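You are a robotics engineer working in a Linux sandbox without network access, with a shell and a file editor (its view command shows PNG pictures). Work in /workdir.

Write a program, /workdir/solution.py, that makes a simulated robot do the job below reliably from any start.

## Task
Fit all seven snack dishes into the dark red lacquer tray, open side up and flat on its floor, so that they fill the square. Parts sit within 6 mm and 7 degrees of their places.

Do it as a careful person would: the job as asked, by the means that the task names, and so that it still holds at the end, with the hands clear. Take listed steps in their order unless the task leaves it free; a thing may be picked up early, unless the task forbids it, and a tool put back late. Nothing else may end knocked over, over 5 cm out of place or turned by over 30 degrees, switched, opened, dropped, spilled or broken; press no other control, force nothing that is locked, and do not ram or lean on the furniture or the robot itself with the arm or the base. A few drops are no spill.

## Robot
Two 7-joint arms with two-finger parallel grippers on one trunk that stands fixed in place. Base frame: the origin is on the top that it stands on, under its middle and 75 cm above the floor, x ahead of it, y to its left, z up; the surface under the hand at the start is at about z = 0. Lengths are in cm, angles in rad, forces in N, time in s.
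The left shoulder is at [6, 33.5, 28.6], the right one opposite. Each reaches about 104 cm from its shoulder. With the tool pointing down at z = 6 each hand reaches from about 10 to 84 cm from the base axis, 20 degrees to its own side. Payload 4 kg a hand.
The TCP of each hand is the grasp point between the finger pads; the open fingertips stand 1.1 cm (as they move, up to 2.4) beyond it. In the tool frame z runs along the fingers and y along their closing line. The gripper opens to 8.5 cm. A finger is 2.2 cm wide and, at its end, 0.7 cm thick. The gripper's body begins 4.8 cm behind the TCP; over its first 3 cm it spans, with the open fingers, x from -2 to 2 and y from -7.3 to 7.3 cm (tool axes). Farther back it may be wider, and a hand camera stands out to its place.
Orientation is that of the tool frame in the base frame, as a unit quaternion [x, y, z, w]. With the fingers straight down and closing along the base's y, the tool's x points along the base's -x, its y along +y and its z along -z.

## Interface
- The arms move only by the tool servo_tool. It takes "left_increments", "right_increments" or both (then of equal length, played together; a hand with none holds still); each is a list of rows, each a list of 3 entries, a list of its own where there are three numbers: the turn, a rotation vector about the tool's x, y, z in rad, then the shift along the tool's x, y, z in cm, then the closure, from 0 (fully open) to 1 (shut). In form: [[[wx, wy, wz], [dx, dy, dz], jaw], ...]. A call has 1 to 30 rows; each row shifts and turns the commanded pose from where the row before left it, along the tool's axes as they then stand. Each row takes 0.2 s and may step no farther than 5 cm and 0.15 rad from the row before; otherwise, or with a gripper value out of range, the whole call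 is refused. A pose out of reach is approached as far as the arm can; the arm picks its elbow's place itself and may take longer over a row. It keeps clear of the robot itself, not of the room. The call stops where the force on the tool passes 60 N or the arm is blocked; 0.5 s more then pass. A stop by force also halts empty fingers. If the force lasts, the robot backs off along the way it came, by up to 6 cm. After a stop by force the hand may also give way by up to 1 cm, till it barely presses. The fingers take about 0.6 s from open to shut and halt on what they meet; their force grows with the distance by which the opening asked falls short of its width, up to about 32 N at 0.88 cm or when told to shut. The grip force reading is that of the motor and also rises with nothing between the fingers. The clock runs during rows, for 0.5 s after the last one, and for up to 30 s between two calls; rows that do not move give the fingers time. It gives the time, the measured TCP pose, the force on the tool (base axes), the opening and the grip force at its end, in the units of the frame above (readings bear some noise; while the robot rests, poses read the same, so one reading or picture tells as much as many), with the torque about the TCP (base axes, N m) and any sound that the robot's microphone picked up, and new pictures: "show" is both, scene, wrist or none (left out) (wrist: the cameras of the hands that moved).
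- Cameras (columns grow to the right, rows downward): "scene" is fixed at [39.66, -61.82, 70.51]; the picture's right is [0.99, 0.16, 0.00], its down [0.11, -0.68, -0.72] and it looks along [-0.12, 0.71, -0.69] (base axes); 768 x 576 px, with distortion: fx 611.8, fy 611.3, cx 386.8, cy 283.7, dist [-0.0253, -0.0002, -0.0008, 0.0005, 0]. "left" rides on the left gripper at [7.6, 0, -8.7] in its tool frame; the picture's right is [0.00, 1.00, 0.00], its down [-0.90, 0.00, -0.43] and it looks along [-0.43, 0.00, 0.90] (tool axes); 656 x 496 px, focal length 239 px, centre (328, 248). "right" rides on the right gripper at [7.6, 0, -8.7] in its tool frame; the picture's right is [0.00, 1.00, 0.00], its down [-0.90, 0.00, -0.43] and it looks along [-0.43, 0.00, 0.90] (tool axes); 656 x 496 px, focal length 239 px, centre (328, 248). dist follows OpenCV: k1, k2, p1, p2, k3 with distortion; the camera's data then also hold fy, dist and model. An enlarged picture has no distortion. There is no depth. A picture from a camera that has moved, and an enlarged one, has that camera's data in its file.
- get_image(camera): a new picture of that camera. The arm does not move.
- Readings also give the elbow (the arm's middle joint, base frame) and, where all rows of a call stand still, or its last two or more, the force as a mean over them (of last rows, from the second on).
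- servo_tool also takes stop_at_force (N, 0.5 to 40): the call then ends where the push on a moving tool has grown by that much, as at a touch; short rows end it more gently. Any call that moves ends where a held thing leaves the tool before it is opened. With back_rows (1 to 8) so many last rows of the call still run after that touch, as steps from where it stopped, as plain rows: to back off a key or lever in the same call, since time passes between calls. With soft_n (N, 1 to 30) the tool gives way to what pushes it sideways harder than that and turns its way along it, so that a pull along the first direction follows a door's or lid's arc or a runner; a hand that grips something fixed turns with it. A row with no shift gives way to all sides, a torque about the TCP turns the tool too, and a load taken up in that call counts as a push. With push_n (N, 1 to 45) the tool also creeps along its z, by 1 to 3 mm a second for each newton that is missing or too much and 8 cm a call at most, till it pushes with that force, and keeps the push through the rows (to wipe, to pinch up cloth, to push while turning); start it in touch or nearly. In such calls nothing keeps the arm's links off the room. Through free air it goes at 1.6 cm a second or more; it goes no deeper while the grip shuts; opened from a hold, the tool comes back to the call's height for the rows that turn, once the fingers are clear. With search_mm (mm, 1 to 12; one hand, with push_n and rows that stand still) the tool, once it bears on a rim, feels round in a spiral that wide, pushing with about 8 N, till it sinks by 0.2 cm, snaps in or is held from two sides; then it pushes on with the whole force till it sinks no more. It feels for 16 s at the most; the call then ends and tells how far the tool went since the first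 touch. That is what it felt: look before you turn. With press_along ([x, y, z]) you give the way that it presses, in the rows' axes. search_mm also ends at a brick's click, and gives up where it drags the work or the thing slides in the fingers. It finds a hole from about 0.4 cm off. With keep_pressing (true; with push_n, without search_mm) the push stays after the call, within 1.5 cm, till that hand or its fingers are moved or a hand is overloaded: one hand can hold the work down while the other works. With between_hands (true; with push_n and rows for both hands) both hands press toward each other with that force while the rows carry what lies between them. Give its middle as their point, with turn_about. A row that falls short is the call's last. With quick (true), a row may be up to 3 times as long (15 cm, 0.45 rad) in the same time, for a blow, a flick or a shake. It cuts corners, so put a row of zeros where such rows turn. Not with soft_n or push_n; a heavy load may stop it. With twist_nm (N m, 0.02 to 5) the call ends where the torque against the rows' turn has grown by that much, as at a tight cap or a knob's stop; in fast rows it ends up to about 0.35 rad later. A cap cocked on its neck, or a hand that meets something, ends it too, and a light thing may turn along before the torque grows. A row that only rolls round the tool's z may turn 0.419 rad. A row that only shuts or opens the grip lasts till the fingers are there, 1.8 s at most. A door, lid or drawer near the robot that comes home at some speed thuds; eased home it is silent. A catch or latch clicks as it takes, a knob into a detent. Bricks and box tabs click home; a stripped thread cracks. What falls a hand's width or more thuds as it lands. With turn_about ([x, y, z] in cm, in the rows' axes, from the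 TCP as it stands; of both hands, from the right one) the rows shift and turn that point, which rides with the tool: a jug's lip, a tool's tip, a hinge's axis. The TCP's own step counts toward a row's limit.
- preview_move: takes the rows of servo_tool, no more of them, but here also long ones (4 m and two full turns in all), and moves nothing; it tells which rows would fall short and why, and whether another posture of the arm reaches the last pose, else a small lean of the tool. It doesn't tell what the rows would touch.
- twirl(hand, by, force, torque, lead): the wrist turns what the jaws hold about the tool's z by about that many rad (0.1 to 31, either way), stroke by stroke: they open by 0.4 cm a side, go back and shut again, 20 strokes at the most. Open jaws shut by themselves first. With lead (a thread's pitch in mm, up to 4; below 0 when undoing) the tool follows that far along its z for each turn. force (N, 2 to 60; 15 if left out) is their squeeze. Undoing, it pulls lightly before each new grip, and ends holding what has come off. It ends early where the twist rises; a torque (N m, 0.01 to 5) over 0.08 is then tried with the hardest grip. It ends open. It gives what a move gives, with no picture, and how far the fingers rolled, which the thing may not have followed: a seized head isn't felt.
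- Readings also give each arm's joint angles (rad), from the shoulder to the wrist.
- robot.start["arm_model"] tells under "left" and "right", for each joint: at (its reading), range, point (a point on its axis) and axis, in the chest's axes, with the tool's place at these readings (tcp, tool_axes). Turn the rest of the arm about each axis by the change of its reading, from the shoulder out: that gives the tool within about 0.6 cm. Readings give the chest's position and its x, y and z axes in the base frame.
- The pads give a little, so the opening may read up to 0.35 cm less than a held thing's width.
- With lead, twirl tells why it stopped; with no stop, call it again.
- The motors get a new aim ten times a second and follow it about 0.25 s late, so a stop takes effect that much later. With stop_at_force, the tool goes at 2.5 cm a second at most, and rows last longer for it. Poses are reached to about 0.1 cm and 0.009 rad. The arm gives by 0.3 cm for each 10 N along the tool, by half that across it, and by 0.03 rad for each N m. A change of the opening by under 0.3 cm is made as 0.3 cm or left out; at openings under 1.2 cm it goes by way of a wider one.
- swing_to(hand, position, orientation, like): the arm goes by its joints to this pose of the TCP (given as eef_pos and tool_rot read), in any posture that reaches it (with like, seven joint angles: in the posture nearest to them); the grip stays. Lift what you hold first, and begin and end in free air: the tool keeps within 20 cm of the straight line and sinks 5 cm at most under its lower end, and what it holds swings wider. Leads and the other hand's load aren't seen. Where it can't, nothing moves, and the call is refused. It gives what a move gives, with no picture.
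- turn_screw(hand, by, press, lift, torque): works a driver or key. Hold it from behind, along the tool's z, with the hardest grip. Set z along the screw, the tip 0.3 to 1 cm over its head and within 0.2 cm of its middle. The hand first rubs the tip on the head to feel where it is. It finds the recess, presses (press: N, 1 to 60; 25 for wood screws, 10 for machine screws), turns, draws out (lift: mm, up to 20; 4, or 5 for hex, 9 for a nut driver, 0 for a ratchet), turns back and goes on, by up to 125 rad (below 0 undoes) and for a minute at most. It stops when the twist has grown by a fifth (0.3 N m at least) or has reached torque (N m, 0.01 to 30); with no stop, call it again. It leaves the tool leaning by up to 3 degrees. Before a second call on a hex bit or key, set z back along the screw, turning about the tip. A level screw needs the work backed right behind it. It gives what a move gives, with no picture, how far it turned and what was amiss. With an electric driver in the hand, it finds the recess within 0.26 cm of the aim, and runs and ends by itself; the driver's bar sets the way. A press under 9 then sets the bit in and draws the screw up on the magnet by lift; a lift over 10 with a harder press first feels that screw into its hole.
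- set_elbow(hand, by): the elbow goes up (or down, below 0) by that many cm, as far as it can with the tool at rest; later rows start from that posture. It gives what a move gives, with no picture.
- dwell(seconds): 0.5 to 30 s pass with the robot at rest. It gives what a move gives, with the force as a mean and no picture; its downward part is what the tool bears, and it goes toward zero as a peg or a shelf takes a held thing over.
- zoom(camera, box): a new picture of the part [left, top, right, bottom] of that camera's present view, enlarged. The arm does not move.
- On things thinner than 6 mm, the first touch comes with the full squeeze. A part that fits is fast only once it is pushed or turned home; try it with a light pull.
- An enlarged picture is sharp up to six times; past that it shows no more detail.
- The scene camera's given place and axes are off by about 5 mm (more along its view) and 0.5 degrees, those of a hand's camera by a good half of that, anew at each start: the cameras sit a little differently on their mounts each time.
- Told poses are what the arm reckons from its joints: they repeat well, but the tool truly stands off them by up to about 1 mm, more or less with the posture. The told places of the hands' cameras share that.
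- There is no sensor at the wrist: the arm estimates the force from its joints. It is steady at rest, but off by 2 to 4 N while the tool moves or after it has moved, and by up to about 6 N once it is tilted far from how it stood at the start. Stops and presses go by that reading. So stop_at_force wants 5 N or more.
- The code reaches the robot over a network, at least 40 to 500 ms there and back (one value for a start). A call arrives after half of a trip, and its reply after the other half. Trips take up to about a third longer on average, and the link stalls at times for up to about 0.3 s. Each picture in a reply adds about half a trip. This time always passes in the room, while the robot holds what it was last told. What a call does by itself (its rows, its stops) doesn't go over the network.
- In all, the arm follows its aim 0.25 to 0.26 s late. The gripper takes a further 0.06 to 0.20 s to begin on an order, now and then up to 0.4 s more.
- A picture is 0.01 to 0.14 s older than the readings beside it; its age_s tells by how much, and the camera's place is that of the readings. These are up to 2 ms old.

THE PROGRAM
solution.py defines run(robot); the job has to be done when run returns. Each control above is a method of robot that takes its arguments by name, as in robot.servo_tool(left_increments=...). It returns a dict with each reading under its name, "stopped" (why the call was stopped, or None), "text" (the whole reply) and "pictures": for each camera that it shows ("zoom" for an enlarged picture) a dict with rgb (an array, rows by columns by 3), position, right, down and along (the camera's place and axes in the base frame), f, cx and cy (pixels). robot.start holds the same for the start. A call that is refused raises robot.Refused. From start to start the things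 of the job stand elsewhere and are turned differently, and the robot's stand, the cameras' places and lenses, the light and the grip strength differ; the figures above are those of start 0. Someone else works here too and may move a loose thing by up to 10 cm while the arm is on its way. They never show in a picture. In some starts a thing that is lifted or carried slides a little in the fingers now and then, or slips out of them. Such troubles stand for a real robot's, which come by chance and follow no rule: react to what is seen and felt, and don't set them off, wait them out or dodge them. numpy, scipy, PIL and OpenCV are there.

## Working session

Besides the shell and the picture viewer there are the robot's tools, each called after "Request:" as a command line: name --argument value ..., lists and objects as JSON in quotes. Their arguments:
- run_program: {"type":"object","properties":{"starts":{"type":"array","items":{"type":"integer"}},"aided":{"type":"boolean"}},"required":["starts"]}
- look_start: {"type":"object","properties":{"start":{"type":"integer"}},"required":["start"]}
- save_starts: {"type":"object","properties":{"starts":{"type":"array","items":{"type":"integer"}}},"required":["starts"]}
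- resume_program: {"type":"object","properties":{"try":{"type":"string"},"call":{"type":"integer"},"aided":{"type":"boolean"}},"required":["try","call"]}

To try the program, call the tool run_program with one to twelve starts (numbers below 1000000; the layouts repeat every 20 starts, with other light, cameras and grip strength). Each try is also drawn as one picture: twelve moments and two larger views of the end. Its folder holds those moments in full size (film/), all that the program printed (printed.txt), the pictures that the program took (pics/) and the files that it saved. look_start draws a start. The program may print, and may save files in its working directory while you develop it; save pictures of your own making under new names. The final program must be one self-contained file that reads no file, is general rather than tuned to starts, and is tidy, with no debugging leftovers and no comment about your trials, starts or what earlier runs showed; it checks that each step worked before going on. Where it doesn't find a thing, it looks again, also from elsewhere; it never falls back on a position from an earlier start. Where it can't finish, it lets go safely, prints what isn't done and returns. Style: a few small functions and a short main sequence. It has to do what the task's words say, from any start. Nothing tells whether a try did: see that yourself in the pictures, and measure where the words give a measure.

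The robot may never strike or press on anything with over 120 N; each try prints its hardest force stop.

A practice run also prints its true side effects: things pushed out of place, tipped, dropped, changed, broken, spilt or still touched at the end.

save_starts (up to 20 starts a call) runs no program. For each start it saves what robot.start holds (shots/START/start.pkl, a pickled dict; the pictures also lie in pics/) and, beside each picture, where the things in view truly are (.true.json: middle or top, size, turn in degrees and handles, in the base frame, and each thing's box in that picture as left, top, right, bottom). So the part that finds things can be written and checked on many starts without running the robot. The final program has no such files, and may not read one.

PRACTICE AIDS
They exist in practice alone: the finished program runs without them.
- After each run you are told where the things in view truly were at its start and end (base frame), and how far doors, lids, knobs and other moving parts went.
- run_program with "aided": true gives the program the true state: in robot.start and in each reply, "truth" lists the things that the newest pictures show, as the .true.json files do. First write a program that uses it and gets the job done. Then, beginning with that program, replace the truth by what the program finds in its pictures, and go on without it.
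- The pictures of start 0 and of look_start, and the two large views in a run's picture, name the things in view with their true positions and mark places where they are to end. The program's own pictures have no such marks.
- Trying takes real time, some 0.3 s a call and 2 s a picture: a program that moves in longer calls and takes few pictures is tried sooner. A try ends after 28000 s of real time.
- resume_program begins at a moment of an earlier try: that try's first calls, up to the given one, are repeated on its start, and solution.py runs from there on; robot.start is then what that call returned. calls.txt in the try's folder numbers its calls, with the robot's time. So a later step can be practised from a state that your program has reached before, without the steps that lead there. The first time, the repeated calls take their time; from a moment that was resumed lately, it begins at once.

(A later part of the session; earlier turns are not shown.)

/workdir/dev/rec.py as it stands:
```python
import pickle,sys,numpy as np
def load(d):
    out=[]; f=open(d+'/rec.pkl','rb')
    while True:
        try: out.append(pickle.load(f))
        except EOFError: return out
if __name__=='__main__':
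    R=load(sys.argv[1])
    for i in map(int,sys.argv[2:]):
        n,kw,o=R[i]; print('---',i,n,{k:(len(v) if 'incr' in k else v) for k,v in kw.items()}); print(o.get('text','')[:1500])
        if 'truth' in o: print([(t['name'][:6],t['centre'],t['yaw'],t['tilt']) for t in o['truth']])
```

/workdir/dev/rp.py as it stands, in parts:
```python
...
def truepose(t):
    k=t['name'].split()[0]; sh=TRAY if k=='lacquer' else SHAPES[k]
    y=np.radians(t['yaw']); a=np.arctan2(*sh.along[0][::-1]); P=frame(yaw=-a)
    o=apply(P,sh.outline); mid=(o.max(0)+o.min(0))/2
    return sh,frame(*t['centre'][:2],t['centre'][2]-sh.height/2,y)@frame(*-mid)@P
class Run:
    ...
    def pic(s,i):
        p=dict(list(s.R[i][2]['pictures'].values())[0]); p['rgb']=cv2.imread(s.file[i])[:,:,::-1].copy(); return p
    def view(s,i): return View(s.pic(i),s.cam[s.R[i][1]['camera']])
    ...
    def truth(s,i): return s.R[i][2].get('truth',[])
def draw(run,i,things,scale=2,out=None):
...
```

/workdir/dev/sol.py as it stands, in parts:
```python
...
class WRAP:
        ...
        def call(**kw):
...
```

Request:
run_program --starts '[0,2,4,17]' --aided true

```text
start 0: the program ran to its end; ended at 408 s after 270 calls; force stops 0; side effects: none; picture: runs/008_start0/film.png
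truly, at the start (base frame, cm): lacquer tray middle [29.1, -4.3, 0.9], turned -88.0 degrees; large triangular dish middle [40.6, 15.1, 1.4], turned 9.0 degrees; large triangular dish middle [47.3, 34.0, 1.4], turned 155.0 degrees; small triangular dish middle [11.4, -15.5, 1.4], turned -21.0 degrees; square dish middle [31.8, -23.3, 1.4], turned 134.0 degrees; small triangular dish middle [57.3, -14.0, 1.4], turned -105.0 degrees; slanted dish middle [60.2, 7.1, 1.4], turned 106.0 degrees; medium triangular dish middle [47.1, -8.8, 1.4], turned -85.0 degrees; red hot pot middle [35.7, -40.5, 3.2], turned 0.0 degrees
truly, at the end (base frame, cm): lacquer tray middle [29.1, -4.3, 0.9], turned -88.0 degrees; large triangular dish middle [25.5, 1.0, 4.9], turned -75.0 degrees; large triangular dish middle [29.3, -9.9, 2.1], turned 2.0 degrees; small triangular dish middle [37.4, -9.2, 2.1], turned 92.0 degrees; square dish middle [34.5, -4.1, 2.1], turned -133.0 degrees; small triangular dish middle [28.7, -1.8, 2.1], turned -180.0 degrees; slanted dish middle [26.0, 3.5, 2.1], turned -178.0 degrees; medium triangular dish middle [36.6, 3.8, 2.1], turned -42.0 degrees
Not done: 4 of 7 dishes sit in the tray; not found: small, slanted.

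start 2: the program ran to its end; ended at 272 s after 179 calls; force stops 0; side effects: none; picture: runs/008_start2/film.png
truly, at the start (base frame, cm): lacquer tray middle [21.0, -3.6, 0.9], turned -90.0 degrees; large triangular dish middle [27.2, 15.6, 1.4], turned -5.0 degrees; large triangular dish middle [27.4, 35.4, 1.4], turned -71.0 degrees; small triangular dish middle [-1.5, -14.5, 1.4], turned 24.0 degrees; square dish middle [26.2, -23.1, 1.4], turned -121.0 degrees; small triangular dish middle [51.0, -19.8, 1.4], turned 105.0 degrees; slanted dish middle [46.6, 16.5, 1.4], turned 138.0 degrees; medium triangular dish middle [46.8, -2.1, 1.4], turned -178.0 degrees; red hot pot middle [25.7, -40.5, 3.2], turned 0.0 degrees
truly, at the end (base frame, cm): lacquer tray middle [21.0, -3.6, 0.9], turned -90.0 degrees; large triangular dish middle [15.7, -3.6, 2.1], turned -90.0 degrees; large triangular dish middle [21.1, 1.9, 2.1], turned 180.0 degrees; small triangular dish middle [23.9, -3.5, 2.1], turned 91.0 degrees; square dish middle [21.0, -8.8, 2.1], turned 135.0 degrees; small triangular dish middle [15.6, -11.6, 2.1], turned 1.0 degrees; slanted dish middle [28.9, -0.7, 2.1], turned 90.0 degrees; medium triangular dish middle [28.8, -11.2, 2.1], turned -134.0 degrees; red hot pot middle [25.7, -40.5, 3.2], turned 0.0 degrees
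Done: all seven dishes sit in the tray.

start 4: the program ran to its end; ended at 255 s after 190 calls; force stops 0; side effects: none; picture: runs/008_start4/film.png
truly, at the start (base frame, cm): lacquer tray middle [20.5, -4.5, 0.9], turned -87.0 degrees; large triangular dish middle [16.7, 17.9, 1.4], turned -7.0 degrees; large triangular dish middle [26.9, 35.6, 1.4], turned -5.0 degrees; small triangular dish middle [2.8, -12.2, 1.4], turned -47.0 degrees; square dish middle [33.0, -23.9, 1.4], turned -67.0 degrees; small triangular dish middle [50.0, -16.9, 1.4], turned -143.0 degrees; slanted dish middle [37.7, 21.5, 1.4], turned 23.0 degrees; medium triangular dish middle [48.9, 0.5, 1.4], turned 7.0 degrees
truly, at the end (base frame, cm): lacquer tray middle [20.5, -4.5, 0.9], turned -87.0 degrees; large triangular dish middle [15.2, -4.7, 2.1], turned -87.0 degrees; large triangular dish middle [20.2, 1.0, 2.1], turned -177.0 degrees; small triangular dish middle [15.7, -13.0, 2.1], turned 3.0 degrees; square dish middle [20.9, -9.7, 2.1], turned -41.0 degrees; small triangular dish middle [23.3, -4.2, 2.1], turned 94.0 degrees; slanted dish middle [28.2, -1.4, 2.1], turned 93.0 degrees; medium triangular dish middle [28.7, -11.8, 2.1], turned -132.0 degrees; red hot pot middle [25.7, -40.5, 3.2], turned 0.0 degrees
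Done: all seven dishes sit in the tray.

start 17: the program ran to its end; ended at 826 s after 432 calls; force stops 0; side effects: none; picture: runs/008_start17/film.png
truly, at the start (base frame, cm): lacquer tray middle [27.4, 26.5, 0.9], turned -92.0 degrees; large triangular dish middle [18.5, 52.1, 1.4], turned -4.0 degrees; large triangular dish middle [39.9, 60.7, 1.4], turned -12.0 degrees; small triangular dish middle [13.4, 5.4, 1.4], turned 157.0 degrees; square dish middle [33.3, 7.4, 1.4], turned -45.0 degrees; small triangular dish middle [47.2, 7.2, 1.4], turned -17.0 degrees; slanted dish middle [55.2, 43.4, 1.4], turned 11.0 degrees; medium triangular dish middle [54.8, 30.9, 1.4], turned -108.0 degrees; red hot pot middle [35.7, -10.5, 3.2], turned 0.0 degrees
truly, at the end (base frame, cm): lacquer tray middle [27.4, 26.5, 0.9], turned -92.0 degrees; large triangular dish middle [18.5, 52.1, 1.4], turned -4.0 degrees; large triangular dish middle [27.6, 31.9, 2.1], turned 178.0 degrees; small triangular dish middle [13.4, 5.4, 1.4], turned 157.0 degrees; square dish middle [33.3, 7.4, 1.4], turned -45.0 degrees; small triangular dish middle [47.2, 7.2, 1.4], turned -17.0 degrees; slanted dish middle [35.3, 28.7, 2.1], turned -91.0 degrees; medium triangular dish middle [35.0, 18.4, 2.1], turned -136.0 degrees
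Not done: 3 of 7 dishes sit in the tray; too many attempts failed.
```

```bash
cd /workdir/dev; python3 sm.py 008 | cut -c1-170 | head -90
```

```text
== 008_start0 271 calls 270|408 n=7 maxerr 5.45cm 13.0deg z2.8 tilt0.0 Not done: 4 of 7 dishes sit in the tray; not found: small, slanted.
     32|51   SLID 0.853 [ 0.091  0.002  1.428  0.16  -0.112  0.017]
     71|96   SLID 1.000 [-0.149  0.016  0.099 -0.043 -0.029 -0.004]
     74|102   SLID 0.833 [ 0.352  0.033  0.325 -0.002 -0.033 -0.007]
     76|103   SLID 0.947 [ 0.091  0.03   0.101  0.01  -0.038 -0.007]
     78|104   SLID 0.895 [ 0.031  0.025  0.018  0.011 -0.013 -0.004]
     81|108   SLID 1.000 [-0.201  0.033 -0.34   0.001  0.11   0.007]
     81|108 down [ 0.106  0.041  0.553  0.075 -0.074 -0.01 ] 1.636
     83|110   SLID 0.889 [ 0.276  0.007  0.065  0.001 -0.084 -0.006]
     88|116   SLID 1.000 [-0.234  0.017 -0.17   0.001  0.096  0.002]
     88|116 down [ 0.005  0.007  0.592  0.07  -0.06  -0.006] 1.615
     95|122   SLID 1.000 [-0.011 -0.016 -0.308  0.013 -0.017  0.006]
     188|250 STOPPED servo_tool stopped in row 13 (left hand): the held thing left the tool; the commanded pose is now the measured one
     189|251 lose large [22.412 -3.66   4.716]
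     192|254 lose small [28.614 -1.111  0.7  ]
     197|262 lose slanted [26.083  3.38   0.7  ]
     197|262 fallen large 0.993 [[ 0.967 -0.255  0.002 23.984]
     201|283 fallen small 0.818 [[-0.119 -0.762 -0.637 33.813]
     205|293 fallen slanted 0 None
     206|304 STOPPED servo_tool stopped in row 11 (left hand): the arm was blocked (upper arm on something outside); the commanded pose is now the measured one
     214|316 lose square [34.789 -4.117  0.7  ]
     219|324 lose small [33.813  1.891  0.242]
     224|331 fallen small 0.485 [[ 0.5   -0.746  0.439 29.307]
     226|339 lose small [38.131 -9.006  0.7  ]
     231|347 fallen small 0.939 [[ 0.041  0.999 -0.004 38.201]
     240|371 STOPPED servo_tool stopped in row 5 (left hand): the arm was blocked (upper arm on something outside); the commanded pose is now the measured one
     249|386 STOPPED servo_tool stopped in row 11 (left hand): the arm was blocked (upper arm on something outside); the commanded pose is now the measured one
     251|390 STOPPED swing_to stopped (left hand): the arm was blocked (upper arm on something outside); the commanded pose is now the measured one
== 008_start17 433 calls 431|824 n=7 maxerr 25.58cm 178.0deg z0.7 tilt0.0 Not done: 3 of 7 dishes sit in the tray; too many attempts failed.
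     32|64 lose large [18.399 50.408 -0.032]
     45|90 lose large [18.41  50.366 -0.052]
     57|112 lose large [18.494 50.356 -0.007]
     69|135 lose large [18.404 50.385 -0.055]
     82|160 lose large [18.452 50.446 -0.035]
     95|188 lose large [18.522 50.338 -0.01 ]
     108|212 lose large [18.402 50.384 -0.052]
     121|238 lose large [18.385 50.402 -0.043]
     134|263 lose large [18.44  50.46  -0.029]
     146|286 lose large [18.514 50.342 -0.011]
     158|308 lose large [18.396 50.373 -0.039]
     170|331 lose large [18.525 50.355 -0.018]
     182|353 lose large [18.388 50.374 -0.05 ]
     216|408 lose large [18.46  50.438 -0.031]
     230|437 lose large [18.461 50.427 -0.033]
     243|464 lose large [18.513 50.359 -0.012]
     257|492 lose large [18.449 50.457 -0.031]
     272|517   SLID 1.000 [-0.138 -0.021 -0.106  0.054  0.002 -0.   ]
     289|545 lose large [18.522 50.34  -0.006]
     303|573 lose large [18.447 50.447 -0.042]
     316|600 lose large [18.526 50.335 -0.025]
     330|628 lose large [18.457 50.46  -0.036]
     343|655 lose large [18.51  50.355 -0.01 ]
     378|715 lose large [18.439 50.484 -0.028]
     391|742 lose large [18.503 50.341 -0.012]
     404|769 lose large [18.512 50.358 -0.019]
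     418|797 lose large [18.46  50.476 -0.033]
     431|824 lose large [18.516 50.351 -0.007]
== 008_start2 180 calls 178|270 n=7 maxerr 0.32cm 1.0deg z0.0 tilt0.0 Done: all seven dishes sit in the tray.
     49|80   SLID 0.976 [ 0.075  0.013 -0.004  0.018  0.056 -0.012]
     103|163   SLID 0.955 [ 0.281  0.035  0.183  0.041 -0.029  0.004]
     145|224   SLID 1.000 [ 0.138  0.013 -0.11   0.02  -0.035  0.003]
     147|225   SLID 0.857 [ 0.019  0.012 -0.022  0.009 -0.005  0.002]
== 008_start4 191 calls 189|253 n=7 maxerr 0.27cm 1.0deg z0.0 tilt0.0 Done: all seven dishes sit in the tray.
     24|37   SLID 1.000 [-0.123 -0.008 -0.057  0.044  0.001 -0.001]
     40|57 lose large [26.779 34.039  0.005]
     157|216   SLID 1.000 [ 0.172 -0.004 -0.041  0.011 -0.05   0.004]
```

```bash
cd /workdir/dev; grep -v 'raise elbow' ../runs/008_start17/log.txt | sed -n 22,50p | cut -c1-200; cat > show.py <<'E'
"""python3 show.py run call...: pictures with true rims (flat ones)"""
from rp import *
import sys
r=Run(sys.argv[1]); ims=[]
for i in map(int,sys.argv[2:]):
    T=[truepose(t) for t in r.truth(i) if ('dish' in t['name'] or 'tray' in t['name']) and t['tilt']<1]
    im=draw(r,i,T,1); cv2.putText(im,str(i),(5,15),0,.5,(0,255,255)); ims.append(im)
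while len(ims)%3 and len(ims)>3: ims.append(ims[0]*0)
cv2.imwrite('m.png',np.vstack([np.hstack(ims[k:k+3]) for k in range(0,len(ims),3)]))
E
grep -n get_image ../runs/008_start17/calls.txt | sed -n 5,14p
```

```text
17|35   tray detect [(0.42), (0.42)]
24|49   tray 1.000 [ 0.226 -0.047  0.216  0.001 -0.001  0.009]
24|49 calibrate left 1.000 [27.34  26.437  0.002] [ 0.187 -0.072  0.194  0.004  0.002  0.001]
24|49   tray 1.000 [-0.151 -0.208  0.01   0.     0.     0.   ]
24|49   tray 1.000 [-0.004  0.008  0.001 -0.    -0.    -0.001]
24|49   track square 1.000 1.000 [-0.114  0.095 -0.011 -0.    -0.    -0.   ]
24|49   tray 1.000 [-0.006 -0.001 -0.    -0.    -0.    -0.   ]
24|49   track square 1.000 0.962 [-0.037  0.022 -0.004  0.    -0.     0.002]
24|49 search ['large'] 1 [12.58  49.192 24.   ] 2.094
27|56   tray 1.000 [ 0.03   0.045  0.     0.     0.    -0.001]
27|56   track large 1.000 1.000 [-0.108  0.116 -0.022  0.     0.     0.004]
27|56   found large [39.458 59.079  0.   ] 1.359 1.000
27|56 plan [(15.5), (17.8), (25.4), (16.1)] [('large', 0, 'l', (4.5)), ('large', 1, 'l', (4.2)), ('medium', 2, 'l', (1.7)), ('slanted', 6, 'l', (1.9)), ('small', 4, 'r', (0.7)), ('square', 5, 'r', (1.
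27|56 transfer large 0 left 191 4.481 False
29|60   tray 1.000 [-0.101  0.086 -0.001 -0.    -0.     0.003]
29|60   track large 0.786 1.000 [-0.036 -0.009 -0.01  -0.001 -0.    -0.004]
32|64 lose large [18.399 50.408 -0.032]
39|80   tray 0.985 [ 0.021 -0.006 -0.013 -0.001  0.001 -0.001]
39|80   found large [18.45  50.456  0.   ] 1.512 1.000
39|80   tray 0.000 [ 0.  0.  0.  0.  0. -0.]
39|80   tray detect [(0.0), (0.0)]
39|80   track large 1.000 1.000 [ 0.012  0.007 -0.036 -0.    -0.    -0.002]
39|80 plan [(15.8), (18.1), (25.3), (16.0)] [('large', 0, 'l', (4.9)), ('slanted', 6, 'l', (1.8)), ('large', 1, 'l', (4.2)), ('medium', 2, 'l', (1.7)), ('small', 4, 'r', (0.7)), ('square', 5, 'r', (1.
39|80 transfer large 0 left 191 4.881 False
42|86   tray 1.000 [ 0.002  0.028  0.    -0.    -0.    -0.006]
42|86   track large 0.757 1.000 [-0.105  0.028 -0.015 -0.    -0.    -0.005]
45|90 lose large [18.41  50.366 -0.052]
52|105   tray 0.000 [ 0.  0.  0.  0.  0. -0.]
52|105   tray detect [(0.45), (0.45)]
17:17 35.7 s get_image
19:19 38.8 s get_image
21:21 42.5 s get_image
24:24 49.4 s get_image
27:27 56.0 s get_image
29:29 60.7 s get_image
31:31 62.4 s get_image
35:35 70.0 s get_image
39:39 79.8 s get_image
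42:42 85.9 s get_image
```

```bash
cd /workdir/dev; python3 rec.py ../runs/008_start17 30 32 | grep -v -e ^right -e chest | cut -c1-300; python3 show.py 008_start17 29 31 35; python3 - <<'E'
from rp import *
r=Run('008_start0')
for i in (204,205,206,207,239,240,248,249,250,251):
    n,kw,o=r.R[i]
    if 'left_elbow' in o: print(i,n,o['left_eef_pos'],o['left_elbow'],o['left_joint angles'],o['left_force'],o['stopped'])
print(r.R[0][2]['arm_model']['left'])
E
grep -e '^20[2-7]|' -e '^23[6-9]|' -e '^24.|' ../runs/008_start0/log.txt | grep -e elbow -e search | cut -c1-250
```

```text
--- 30 servo_tool {'left_increments': 3}
time: 62.2
left_eef_pos: [16.01, 54.46, 6.13]
left_tool_rot: [0.918, 0.348, -0.175, 0.068]
left_force: [0.9, 0.3, 1.9]
left_ft_torque: [-0.13, -0.05, 0.03]
left_opening: 1.77
left_gripper_force: 0.0
left_joint angles: [-1.124, 0.579, -0.155, 2.183, 0.251, 0.773, 0.037]
left_elbow: [15.39, 53.89, 63.9]
left joints allow a turn about the tool's z of: [4.363, -4.887]
[('lacque', [27.4, 26.5, 0.9], -92.0, 0), ('large ', [18.5, 52.1, 1.4], -4.0, 0), ('large ', [39.9, 60.7, 1.4], -12.0, 0), ('small ', [13.4, 5.4, 1.4], 157.0, 0), ('square', [33.3, 7.4, 1.4], -45.0, 0), ('small ', [47.2, 7.2, 1.4], -17.0, 0), ('slante', [55.2, 43.4, 1.4], 11.0, 0), ('medium', [54.8,
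--- 32 servo_tool {'left_increments': 5}
time: 64.3
left_eef_pos: [15.97, 54.42, 12.63]
left_tool_rot: [0.918, 0.348, -0.175, 0.067]
left_force: [0.8, -0.3, -0.1]
left_ft_torque: [-0.03, 0.02, -0.04]
left_opening: 1.77
left_gripper_force: 0.1
left_joint angles: [-1.148, 0.415, -0.183, 2.128, 0.192, 0.984, 0.105]
left_elbow: [12.39, 48.6, 67.1]
left joints allow a turn about the tool's z of: [4.363, -5.061]
[('lacque', [27.4, 26.5, 0.9], -92.0, 0), ('large ', [18.5, 52.1, 1.4], -4.0, 0), ('large ', [39.9, 60.7, 1.4], -12.0, 0), ('small ', [13.4, 5.4, 1.4], 157.0, 0), ('square', [33.3, 7.4, 1.4], -45.0, 0), ('small ', [47.2, 7.2, 1.4], -17.0, 0), ('slante', [55.2, 43.4, 1.4], 11.0, 0), ('medium', [54.8,
204 servo_tool [30.87, 6.15, 15.95] [15.5, 23.31, 68.38] [0.834, 0.328, 0.014, 1.995, -0.002, 0.815, 1.796] [-0.4, 0.2, 0.9] None
206 servo_tool [16.16, 16.86, 21.92] [3.3, 38.8, 70.21] [1.049, -0.154, 0.04, 2.307, 0.007, 1.012, 0.34] [-0.1, -1.1, 1.1] stopped in row 11 (left hand): the arm was blocked (upper arm on something outside); the commanded pose is now the measured one
239 servo_tool [25.34, 17.43, 24.02] [4.79, 35.51, 70.6] [0.923, -0.066, 0.241, 2.155, 0.012, 1.051, -0.169] [0.2, -1.1, 0.7] None
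240 servo_tool [24.25, 20.98, 23.46] [3.4, 37.2, 70.4] [0.913, -0.12, 0.283, 2.222, 0.052, 1.059, -0.691] [-0.1, 0.3, 1.5] stopped in row 5 (left hand): the arm was blocked (upper arm on something outside); the commanded pose is now the measured one
249 servo_tool [12.0, 12.02, 23.7] [4.71, 38.0, 70.3] [1.203, -0.12, -0.075, 2.213, -0.01, 1.058, 1.869] [0.9, -0.1, 0.7] stopped in row 11 (left hand): the arm was blocked (upper arm on something outside); the commanded pose is now the measured one
251 swing_to [29.45, 5.84, 35.58] [2.01, 37.8, 70.19] [0.792, -0.148, -0.063, 1.904, 0.002, 1.012, 1.838] [-0.2, 0.2, 1.6] stopped (left hand): the arm was blocked (upper arm on something outside); the commanded pose is now the measured one
{'at': [-0.00873, 0.196, -0.39706, 1.74166, 0.08116, 1.21929, 2.73214], 'range': [[-3.05433, 3.05433], [-2.19911, 2.19911], [-3.05433, 3.05433], [0.03491, 2.53073], [-3.05433, 3.05433], [-2.04204, 2.04204], [-3.05433, 3.05433]], 'point': [[6.0, 33.0, -12.83], [6.0, 33.54, 0.0], [10.09, 34.21, 20.64], [13.95, 33.66, 41.32], [31.67, 25.28, 34.2], [40.79, 21.31, 30.56], [40.8, 21.3, 13.82]], 'axis': [[0.0, 0.0, -1.0], [-0.0088, 1.0, 0.0], [0.1948, 0.0017, 0.9808], [0.3712, 0.9255, -0.0753], [0.8616, -0.3735, -0.3438], [0.398, 0.9174, 0.0007], [0.0008, 0.0004, -1.0]], 'slides': [False, False, False, False, False, False, False], 'tcp': [40.81, 21.31, -0.39], 'tool_axes': [[-1.0, -0.0001, -0.0008], [-0.0001, 1.0, 0.0004], [0.0008, 0.0004, -1.0]]}
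205|293 search ['slanted'] 1 [12.58  19.192 24.   ] 2.094
207|304 search ['slanted'] 1 [60.16 15.   24.  ] 3.142
237|363 search ['small', 'slanted'] 1 [22.58  30.808 24.   ] -2.094
241|371 search ['small', 'slanted'] 1 [ 42.58  -10.808  24.   ] 2.094
244|375 search ['small', 'slanted'] 1 [  9.84 -15.    24.  ] -0.000
245|379 raise elbow [14.58 14.8  65.5 ] [ 8.273 14.442 66.02 ] [ 1.159  0.506 -0.459  1.464  0.234  1.225  1.361] [ 1.452  0.506 -0.     1.464  0.     1.225  1.556]
248|382 search ['small', 'slanted'] 1 [ 9.84 15.   24.  ] -0.000
```

View /workdir/dev/m.png

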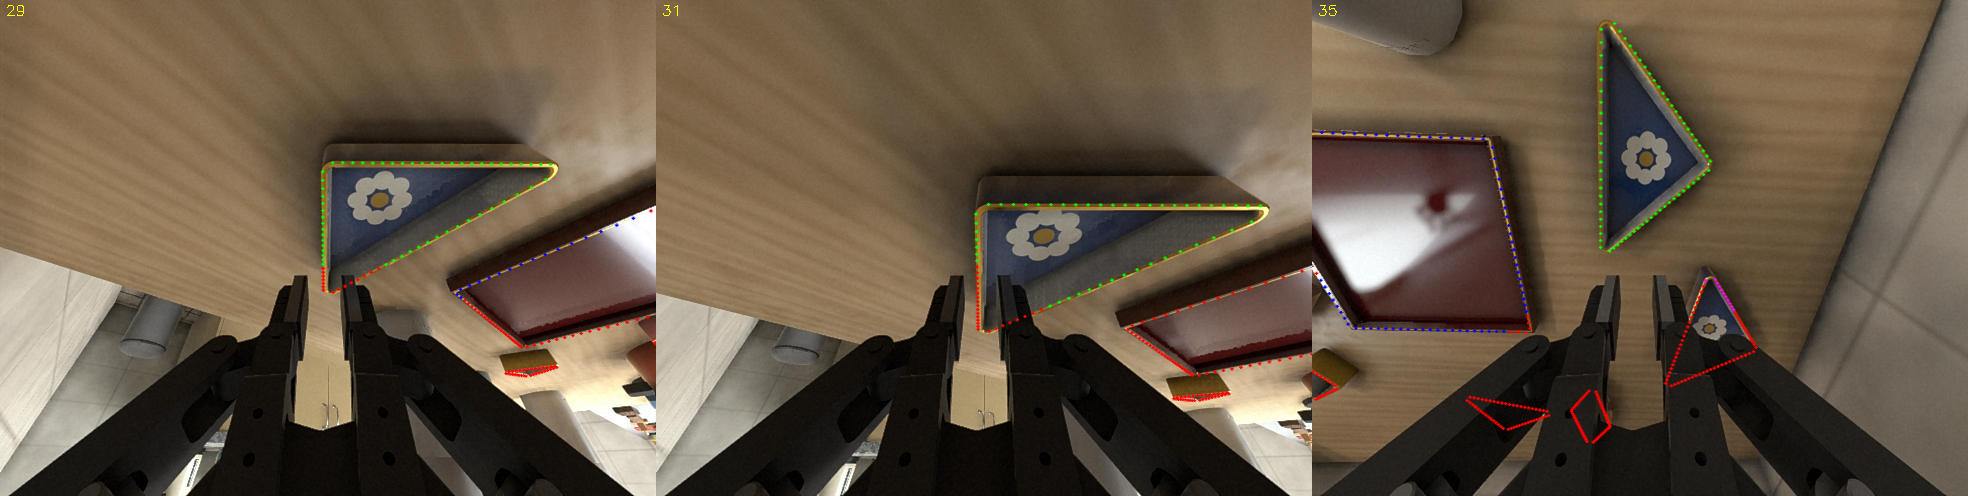

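```bash
cd /workdir/dev; grep -v -e 'raise elbow' -e ' track ' ../runs/008_start0/log.txt | awk -F'|' '$1>=24 && $1<=100' | cut -c1-150; python3 - <<'E'
from rp import *
r=Run('008_start0')
for i in list(range(30,45))+list(range(69,97))+list(range(184,190)):
    n,kw,o=r.R[i]
    if n=='servo_tool':
        h=[k for k in kw if 'incr' in k][0][:-11]
        print(i,o[h+'_eef_pos'],o[h+'_opening'],o[h+'_force'],[(t['name'][:6],t['centre'],t['yaw'],t['tilt']) for t in o['truth'] if 'dish' in t['name'] and (t['centre'][2] not in (1.4,2.1) or t['tilt'])])
E
python3 show.py 008_start0 32 71 74 78 81 95
```

```text
28|47 gripped 0.360 [ 0.062  0.034 -0.198 -0.008  0.001 -0.005]
30|48   held 1.000 [-0.009  0.046  0.002  0.022  0.    -0.001]
30|48 seat [7.049 7.053] 0.300
32|51   held 0.773 [ 0.03  -0.047  0.004  0.026  0.    -0.002]
32|51   SLID 0.853 [ 0.091  0.002  1.428  0.16  -0.112  0.017]
32|51   tray 1.000 [-0.01  -0.021 -0.019  0.001 -0.    -0.001]
32|51 line up [-0.269 -0.265 -0.692 -0.161  0.111 -0.016] [ 0.047 -0.071 -0.     0.001  0.001 -0.002]
34|52   held 0.914 [0.006 0.064 0.016 0.035 0.002 0.005]
34|52   tray 1.000 [ 0.024  0.022 -0.028  0.001 -0.     0.002]
34|52 line up [ 0.003 -0.037 -0.    -0.035 -0.001 -0.007] [ 0.014  0.001 -0.06   0.002  0.     0.004]
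36|54   held 1.000 [-0.001  0.051  0.011  0.015  0.     0.001]
36|54   tray 1.000 [-0.014  0.023 -0.028  0.001 -0.     0.   ]
36|54 line up [ 0.028 -0.044 -0.002 -0.015  0.    -0.001] [ 0.023 -0.056 -0.04   0.     0.001  0.001]
38|58 STOPPED servo_tool stopped in row 12 (right hand): the force on the tool changed by as much as was asked; the commanded pose now lies on the row
39|58   held 0.944 [ 0.027  0.047  0.011 -0.005  0.003 -0.008]
39|58 down [-0.117  0.027  0.277  0.003  0.002  0.008] 0.995
42|61   tray 0.989 [ 0.017 -0.024  0.013  0.002  0.    -0.001]
42|61 plan [(6.6)] [('slanted', 6, 'r', (0.8)), ('small', 4, 'r', (0.7)), ('small', 3, 'l', (0.7)), ('square', 5, 'l', (1.1)), ('large', 0, 'l', (1.4)
42|61 transfer slanted 6 right 104 0.750 False
44|63   tray 1.000 [ 0.03  -0.041 -0.014  0.     0.     0.003]
49|69 gripped 0.360 [ 0.096  0.05  -0.104 -0.001  0.001 -0.001]
51|71   held 1.000 [-0.054  0.002 -0.012  0.007 -0.003  0.005]
51|71 seat [-2.741  7.924] 0.249
54|77   held 0.967 [ 0.006  0.005 -0.012  0.01  -0.001 -0.004]
54|77   tray 0.800 [-0.051  0.104 -0.     0.     0.    -0.003]
54|77 line up [ 0.013  0.104  0.707 -0.01   0.001  0.007] [-0.004 -0.009  0.03   0.005 -0.002  0.001]
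56|78   held 0.967 [-0.003  0.004 -0.012  0.    -0.001 -0.002]
56|78   tray 0.800 [ 0.025 -0.03  -0.014  0.     0.     0.001]
56|78 line up [-0.015 -0.035  0.014 -0.     0.001  0.001] [-0.031 -0.022 -0.029  0.002 -0.     0.003]
59|82   held 0.966 [ 0.002 -0.011 -0.015 -0.006 -0.001 -0.001]
59|82 down [-0.021  0.057 -0.047 -0.008  0.006 -0.001] 0.689
62|86   tray 0.802 [-0.063  0.024 -0.007  0.     0.    -0.001]
62|86 plan [(5.8)] [('small', 4, 'r', (0.7)), ('small', 3, 'l', (0.7)), ('square', 5, 'l', (1.1)), ('large', 0, 'l', (1.4)), ('large', 1, 'l', (1.4))]
62|86 transfer small 4 right 45 0.706 False
64|88   tray 0.867 [ 0.02  -0.121  0.     0.    -0.     0.003]
69|94 gripped 0.360 [ 0.015  0.014 -0.126  0.005 -0.001 -0.002]
71|96   held 0.733 [-0.048  0.053 -0.026 -0.021 -0.005 -0.008]
71|96   SLID 1.000 [-0.149  0.016  0.099 -0.043 -0.029 -0.004]
71|96 seat [-0.03   3.466] 0.241
74|102   held 0.000 [ 0.03  -0.042  0.011 -0.023  0.001  0.006]
74|102   SLID 0.833 [ 0.352  0.033  0.325 -0.002 -0.033 -0.007]
74|102   tray 0.943 [ 0.041  0.021 -0.091 -0.002  0.002 -0.001]
74|102 line up [-0.325  0.012  0.38   0.002  0.032  0.008] [-0.099 -0.016  0.024  0.002  0.004  0.005]
76|103   held 0.722 [ 0.001  0.03  -0.     0.006 -0.    -0.002]
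76|103   SLID 0.947 [ 0.091  0.03   0.101  0.01  -0.038 -0.007]
76|103   tray 0.922 [ 0.022 -0.003 -0.105 -0.002  0.001  0.002]
76|103 line up [-0.079 -0.018 -0.092 -0.01   0.037  0.005] [-0.078 -0.052 -0.052  0.003  0.004  0.003]
78|104   held 0.842 [ 0.004  0.014  0.001  0.01  -0.    -0.005]
78|104   SLID 0.895 [ 0.031  0.025  0.018  0.011 -0.013 -0.004]
78|104   tray 0.901 [ 0.01  -0.007 -0.113 -0.002  0.     0.001]
78|104 line up [-0.03  -0.014 -0.016 -0.011  0.013  0.004] [-0.064 -0.045  0.017  0.001 -0.003 -0.004]
80|108 STOPPED servo_tool stopped in row 12 (right hand): the force on the tool changed by as much as was asked; the commanded pose now lies on the ro
81|108   held 0.778 [-0.008  0.058  0.     0.015  0.002  0.001]
81|108   SLID 1.000 [-0.201  0.033 -0.34   0.001  0.11   0.007]
81|108 down [ 0.106  0.041  0.553  0.075 -0.074 -0.01 ] 1.636
83|110   held 0.824 [ 0.01  -0.006  0.003 -0.007 -0.     0.002]
83|110   SLID 0.889 [ 0.276  0.007  0.065  0.001 -0.084 -0.006]
83|110   tray 0.915 [ 0.017  0.008 -0.108 -0.002  0.    -0.001]
83|110 line up [-0.158 -0.025  0.867 -0.001 -0.026 -0.001] [-0.059  0.032  0.074  0.001 -0.002  0.001]
85|112   held 0.944 [ 0.005  0.009  0.001  0.002 -0.    -0.001]
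85|112   tray 0.915 [ 0.004 -0.006 -0.101 -0.002 -0.     0.001]
85|112 line up [-0.004 -0.004 -0.001 -0.003  0.001  0.001] [-0.088 -0.005  0.022  0.003 -0.003  0.002]
87|116 STOPPED servo_tool stopped in row 10 (right hand): the force on the tool changed by as much as was asked; the commanded pose now lies on the ro
88|116   held 0.778 [-0.019  0.052 -0.006  0.018  0.    -0.002]
88|116   SLID 1.000 [-0.234  0.017 -0.17   0.001  0.096  0.002]
88|116 down [ 0.005  0.007  0.592  0.07  -0.06  -0.006] 1.615
90|117   held 0.941 [ 0.01  -0.003  0.006 -0.001  0.001 -0.002]
90|117   tray 0.936 [-0.024 -0.013 -0.092 -0.002  0.001 -0.001]
90|117 line up [ 0.124 -0.008  0.899 -0.    -0.096  0.001] [-0.085  0.037  0.004  0.006 -0.003  0.001]
92|118   held 0.941 [ 0.004  0.008  0.003 -0.002  0.001 -0.002]
92|118   tray 0.887 [-0.027  0.003 -0.095 -0.002  0.001 -0.   ]
92|118 line up [-0.017 -0.032  0.007  0.003 -0.     0.002] [-0.116  0.011 -0.048  0.001 -0.002  0.002]
94|122 STOPPED servo_tool stopped in row 11 (right hand): the force on the tool changed by as much as was asked; the commanded pose now lies on the ro
95|122   held 0.688 [-0.043  0.021 -0.029  0.066 -0.004  0.004]
95|122   SLID 1.000 [-0.011 -0.016 -0.308  0.013 -0.017  0.006]
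95|122 down [-0.206 -0.097  0.341 -0.004  0.022 -0.006] 1.124
98|126   tray 0.819 [-0.026  0.014 -0.046  0.     0.002 -0.003]
98|126 plan [(5.1)] [('small', 3, 'l', (0.7)), ('square', 5, 'l', (1.1)), ('large', 0, 'l', (1.4)), ('large', 1, 'l', (1.4))]
98|126 transfer small 3 left 20 0.705 False
98|126 switch to left
31 [34.27, 1.49, 8.19] 0.36 [-2.5, -1.2, -0.1] [('medium', [36.5, 3.3, 3.8], -43.0, 16)]
33 [34.35, 1.13, 8.96] 0.36 [-4.5, -2.0, -0.5] [('medium', [36.7, 3.8, 5.1], -43.0, 5)]
35 [34.29, 1.05, 8.92] 0.36 [-3.9, -2.7, 0.4] [('medium', [36.7, 3.8, 5.2], -43.0, 3)]
37 [34.29, 1.05, 8.9] 0.36 [-3.8, -2.8, 0.2] [('medium', [36.7, 3.8, 5.3], -43.0, 3)]
38 [34.2, 1.02, 5.9] 0.36 [-2.2, -2.7, 2.2] [('medium', [36.6, 3.9, 2.3], -42.0, 1)]
40 [34.21, 1.02, 5.9] 1.81 [-2.2, -2.7, 3.0] []
41 [34.22, 1.04, 12.42] 1.81 [-2.2, -2.3, 2.0] []
43 [57.96, 6.69, 9.67] 1.81 [-2.8, -1.8, 4.0] []
69 [58.51, -12.68, 3.41] 0.36 [-3.0, -0.5, 3.4] [('small ', [57.4, -14.0, 1.5], -103.0, 2)]
70 [58.53, -12.77, 7.99] 0.36 [-2.0, -2.7, 0.4] [('small ', [57.4, -14.0, 6.1], -103.0, 3)]
72 [30.52, -2.32, 8.18] 0.36 [-2.2, -0.3, 3.4] [('small ', [28.9, -1.5, 5.7], -178.0, 3)]
75 [30.38, -2.49, 7.89] 0.36 [-2.3, -1.1, 2.1] [('small ', [28.8, -1.6, 5.4], -179.0, 4)]
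77 [30.33, -2.51, 7.94] 0.36 [-2.4, -1.9, 1.8] [('small ', [28.9, -1.6, 5.4], -179.0, 6)]
79 [30.32, -2.51, 7.95] 0.36 [-2.7, -2.1, 1.7] [('small ', [28.9, -1.6, 5.4], -180.0, 7)]
80 [30.29, -2.61, 4.83] 0.36 [-2.6, -2.7, 2.9] [('small ', [28.9, -1.6, 2.3], -180.0, 7)]
82 [30.37, -2.6, 8.47] 0.36 [-2.4, -3.3, 1.2] [('small ', [28.9, -1.6, 6.0], -180.0, 7)]
84 [30.22, -2.58, 7.64] 0.36 [-3.1, -3.7, 0.2] [('small ', [28.8, -1.7, 5.1], -180.0, 5)]
86 [30.21, -2.6, 7.63] 0.36 [-3.1, -3.8, 0.2] [('small ', [28.7, -1.7, 5.1], -180.0, 5)]
87 [30.23, -2.61, 4.73] 0.36 [-1.7, -1.3, 2.4] [('small ', [28.8, -1.7, 2.3], -180.0, 5)]
89 [30.29, -2.64, 8.35] 0.36 [-1.4, -1.9, 0.7] [('small ', [28.8, -1.7, 5.9], -180.0, 5)]
91 [30.34, -2.47, 7.59] 0.36 [-1.5, -1.9, 2.2] [('small ', [28.7, -1.7, 5.1], -180.0, 2)]
93 [30.31, -2.37, 7.44] 0.36 [-1.3, -1.9, 1.8] [('small ', [28.7, -1.6, 5.0], -180.0, 2)]
94 [30.26, -2.48, 4.19] 0.36 [-2.9, -0.3, 4.0] [('small ', [28.7, -1.7, 2.2], -180.0, 2)]
96 [30.26, -2.48, 4.18] 1.81 [-2.7, -0.1, 3.0] []
184 [41.41, 10.4, 3.75] 1.81 [-0.6, -0.5, 2.1] []
185 [41.41, 10.42, 3.79] 0.36 [0.1, -0.2, 3.6] [('large ', [40.6, 15.1, 1.4], 9.0, 1)]
186 [41.37, 10.4, 8.55] 0.36 [-0.1, -0.8, -0.5] [('large ', [40.6, 15.0, 6.0], 9.0, 3)]
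188 [19.29, -4.05, 8.57] 0.0 [-0.2, 0.7, 1.7] [('large ', [25.5, 1.0, 4.9], -75.0, 0)]
189 [19.3, -4.06, 8.58] 0.0 [0.2, 0.8, 1.8] [('large ', [25.5, 1.0, 4.9], -75.0, 0)]
```

View /workdir/dev/m.png

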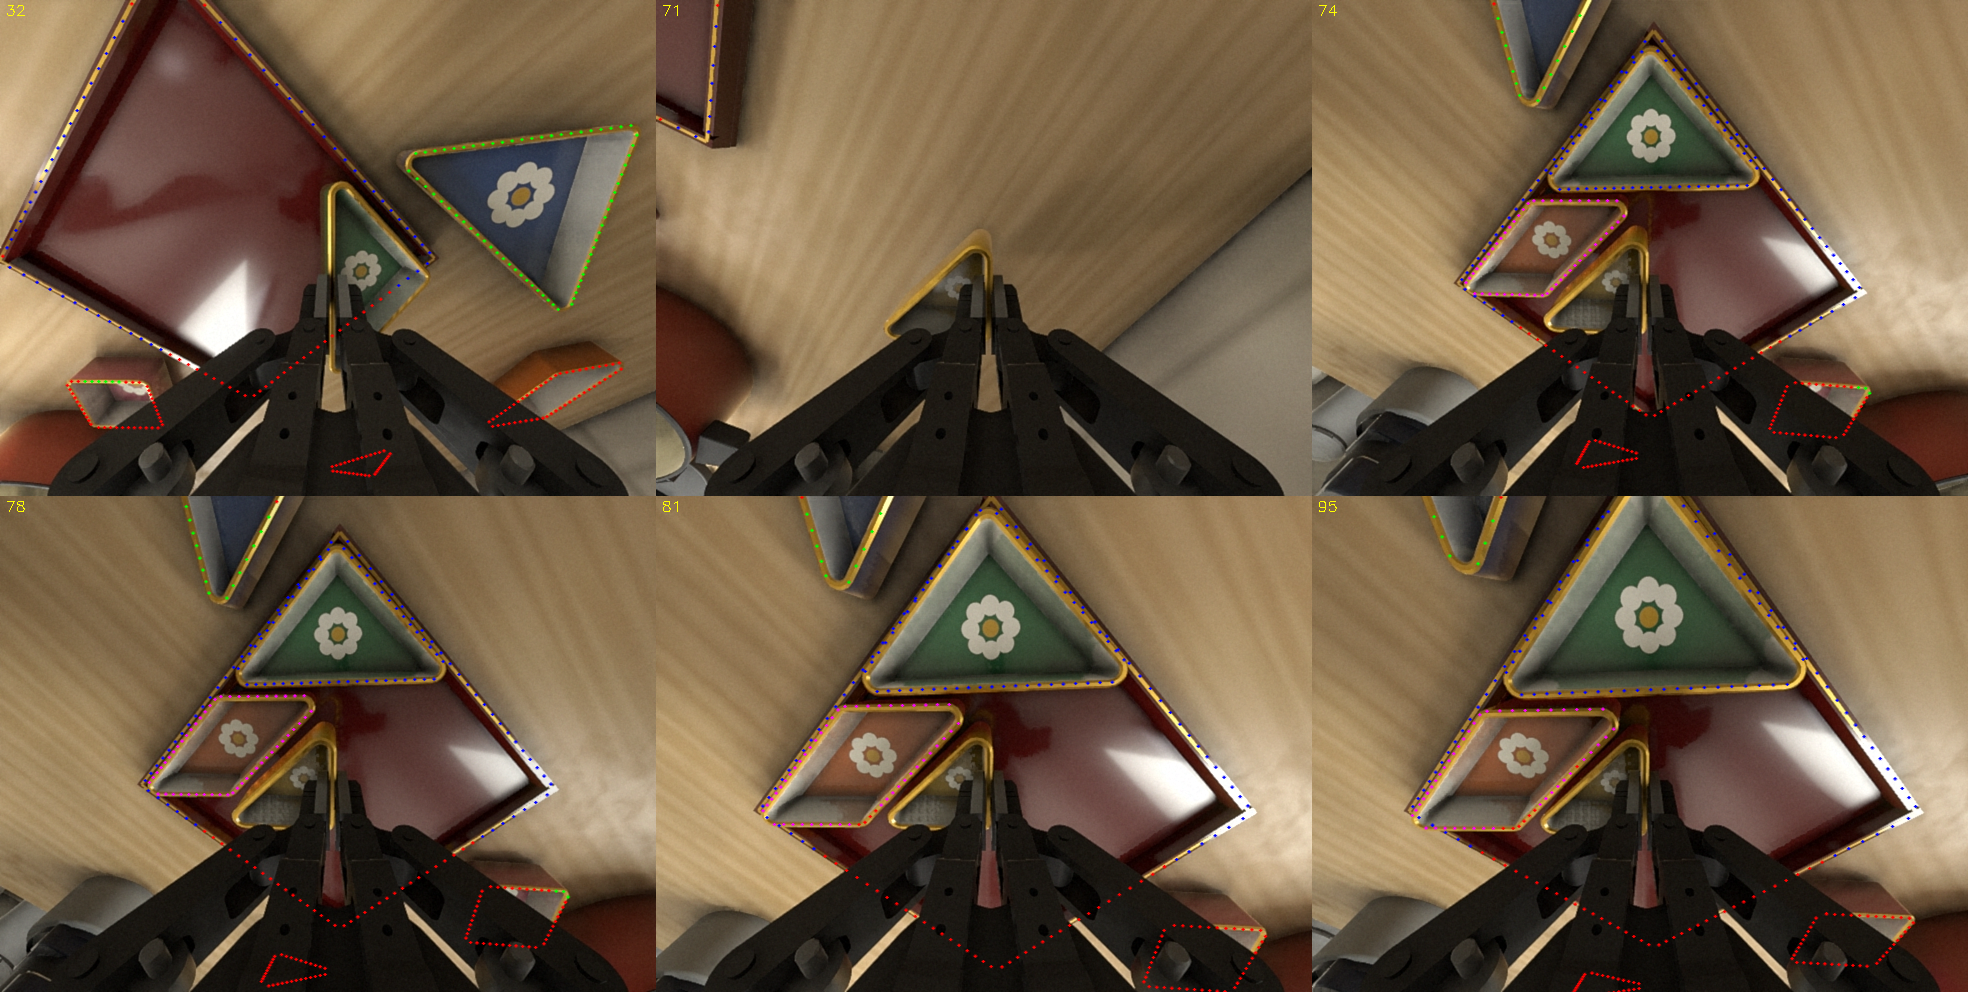

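```bash
cd /workdir/dev; python3 - <<'E'
from rp import *
rows=[]
for run,I in (('008_start0',(71,74,81)),('007_start1',(93,97,194))):
    r=Run(run); a=[];b=[]
    for i in I:
        v=r.view(i); c=r.pic(i)['rgb'][200:350,220:420]; a.append(cv2.resize(c[:,:,::-1],None,fx=3.2,fy=3.2,interpolation=cv2.INTER_CUBIC))
        g=np.clip(v.gold[200:350,220:420]*200+40,0,255).astype(np.uint8); b.append(cv2.cvtColor(cv2.resize(g,None,fx=3.2,fy=3.2,interpolation=cv2.INTER_CUBIC),cv2.COLOR_GRAY2BGR))
    rows+=[np.hstack(a),np.hstack(b)]
cv2.imwrite('m.png',np.vstack(rows))
E
```

```text
(no output)
```

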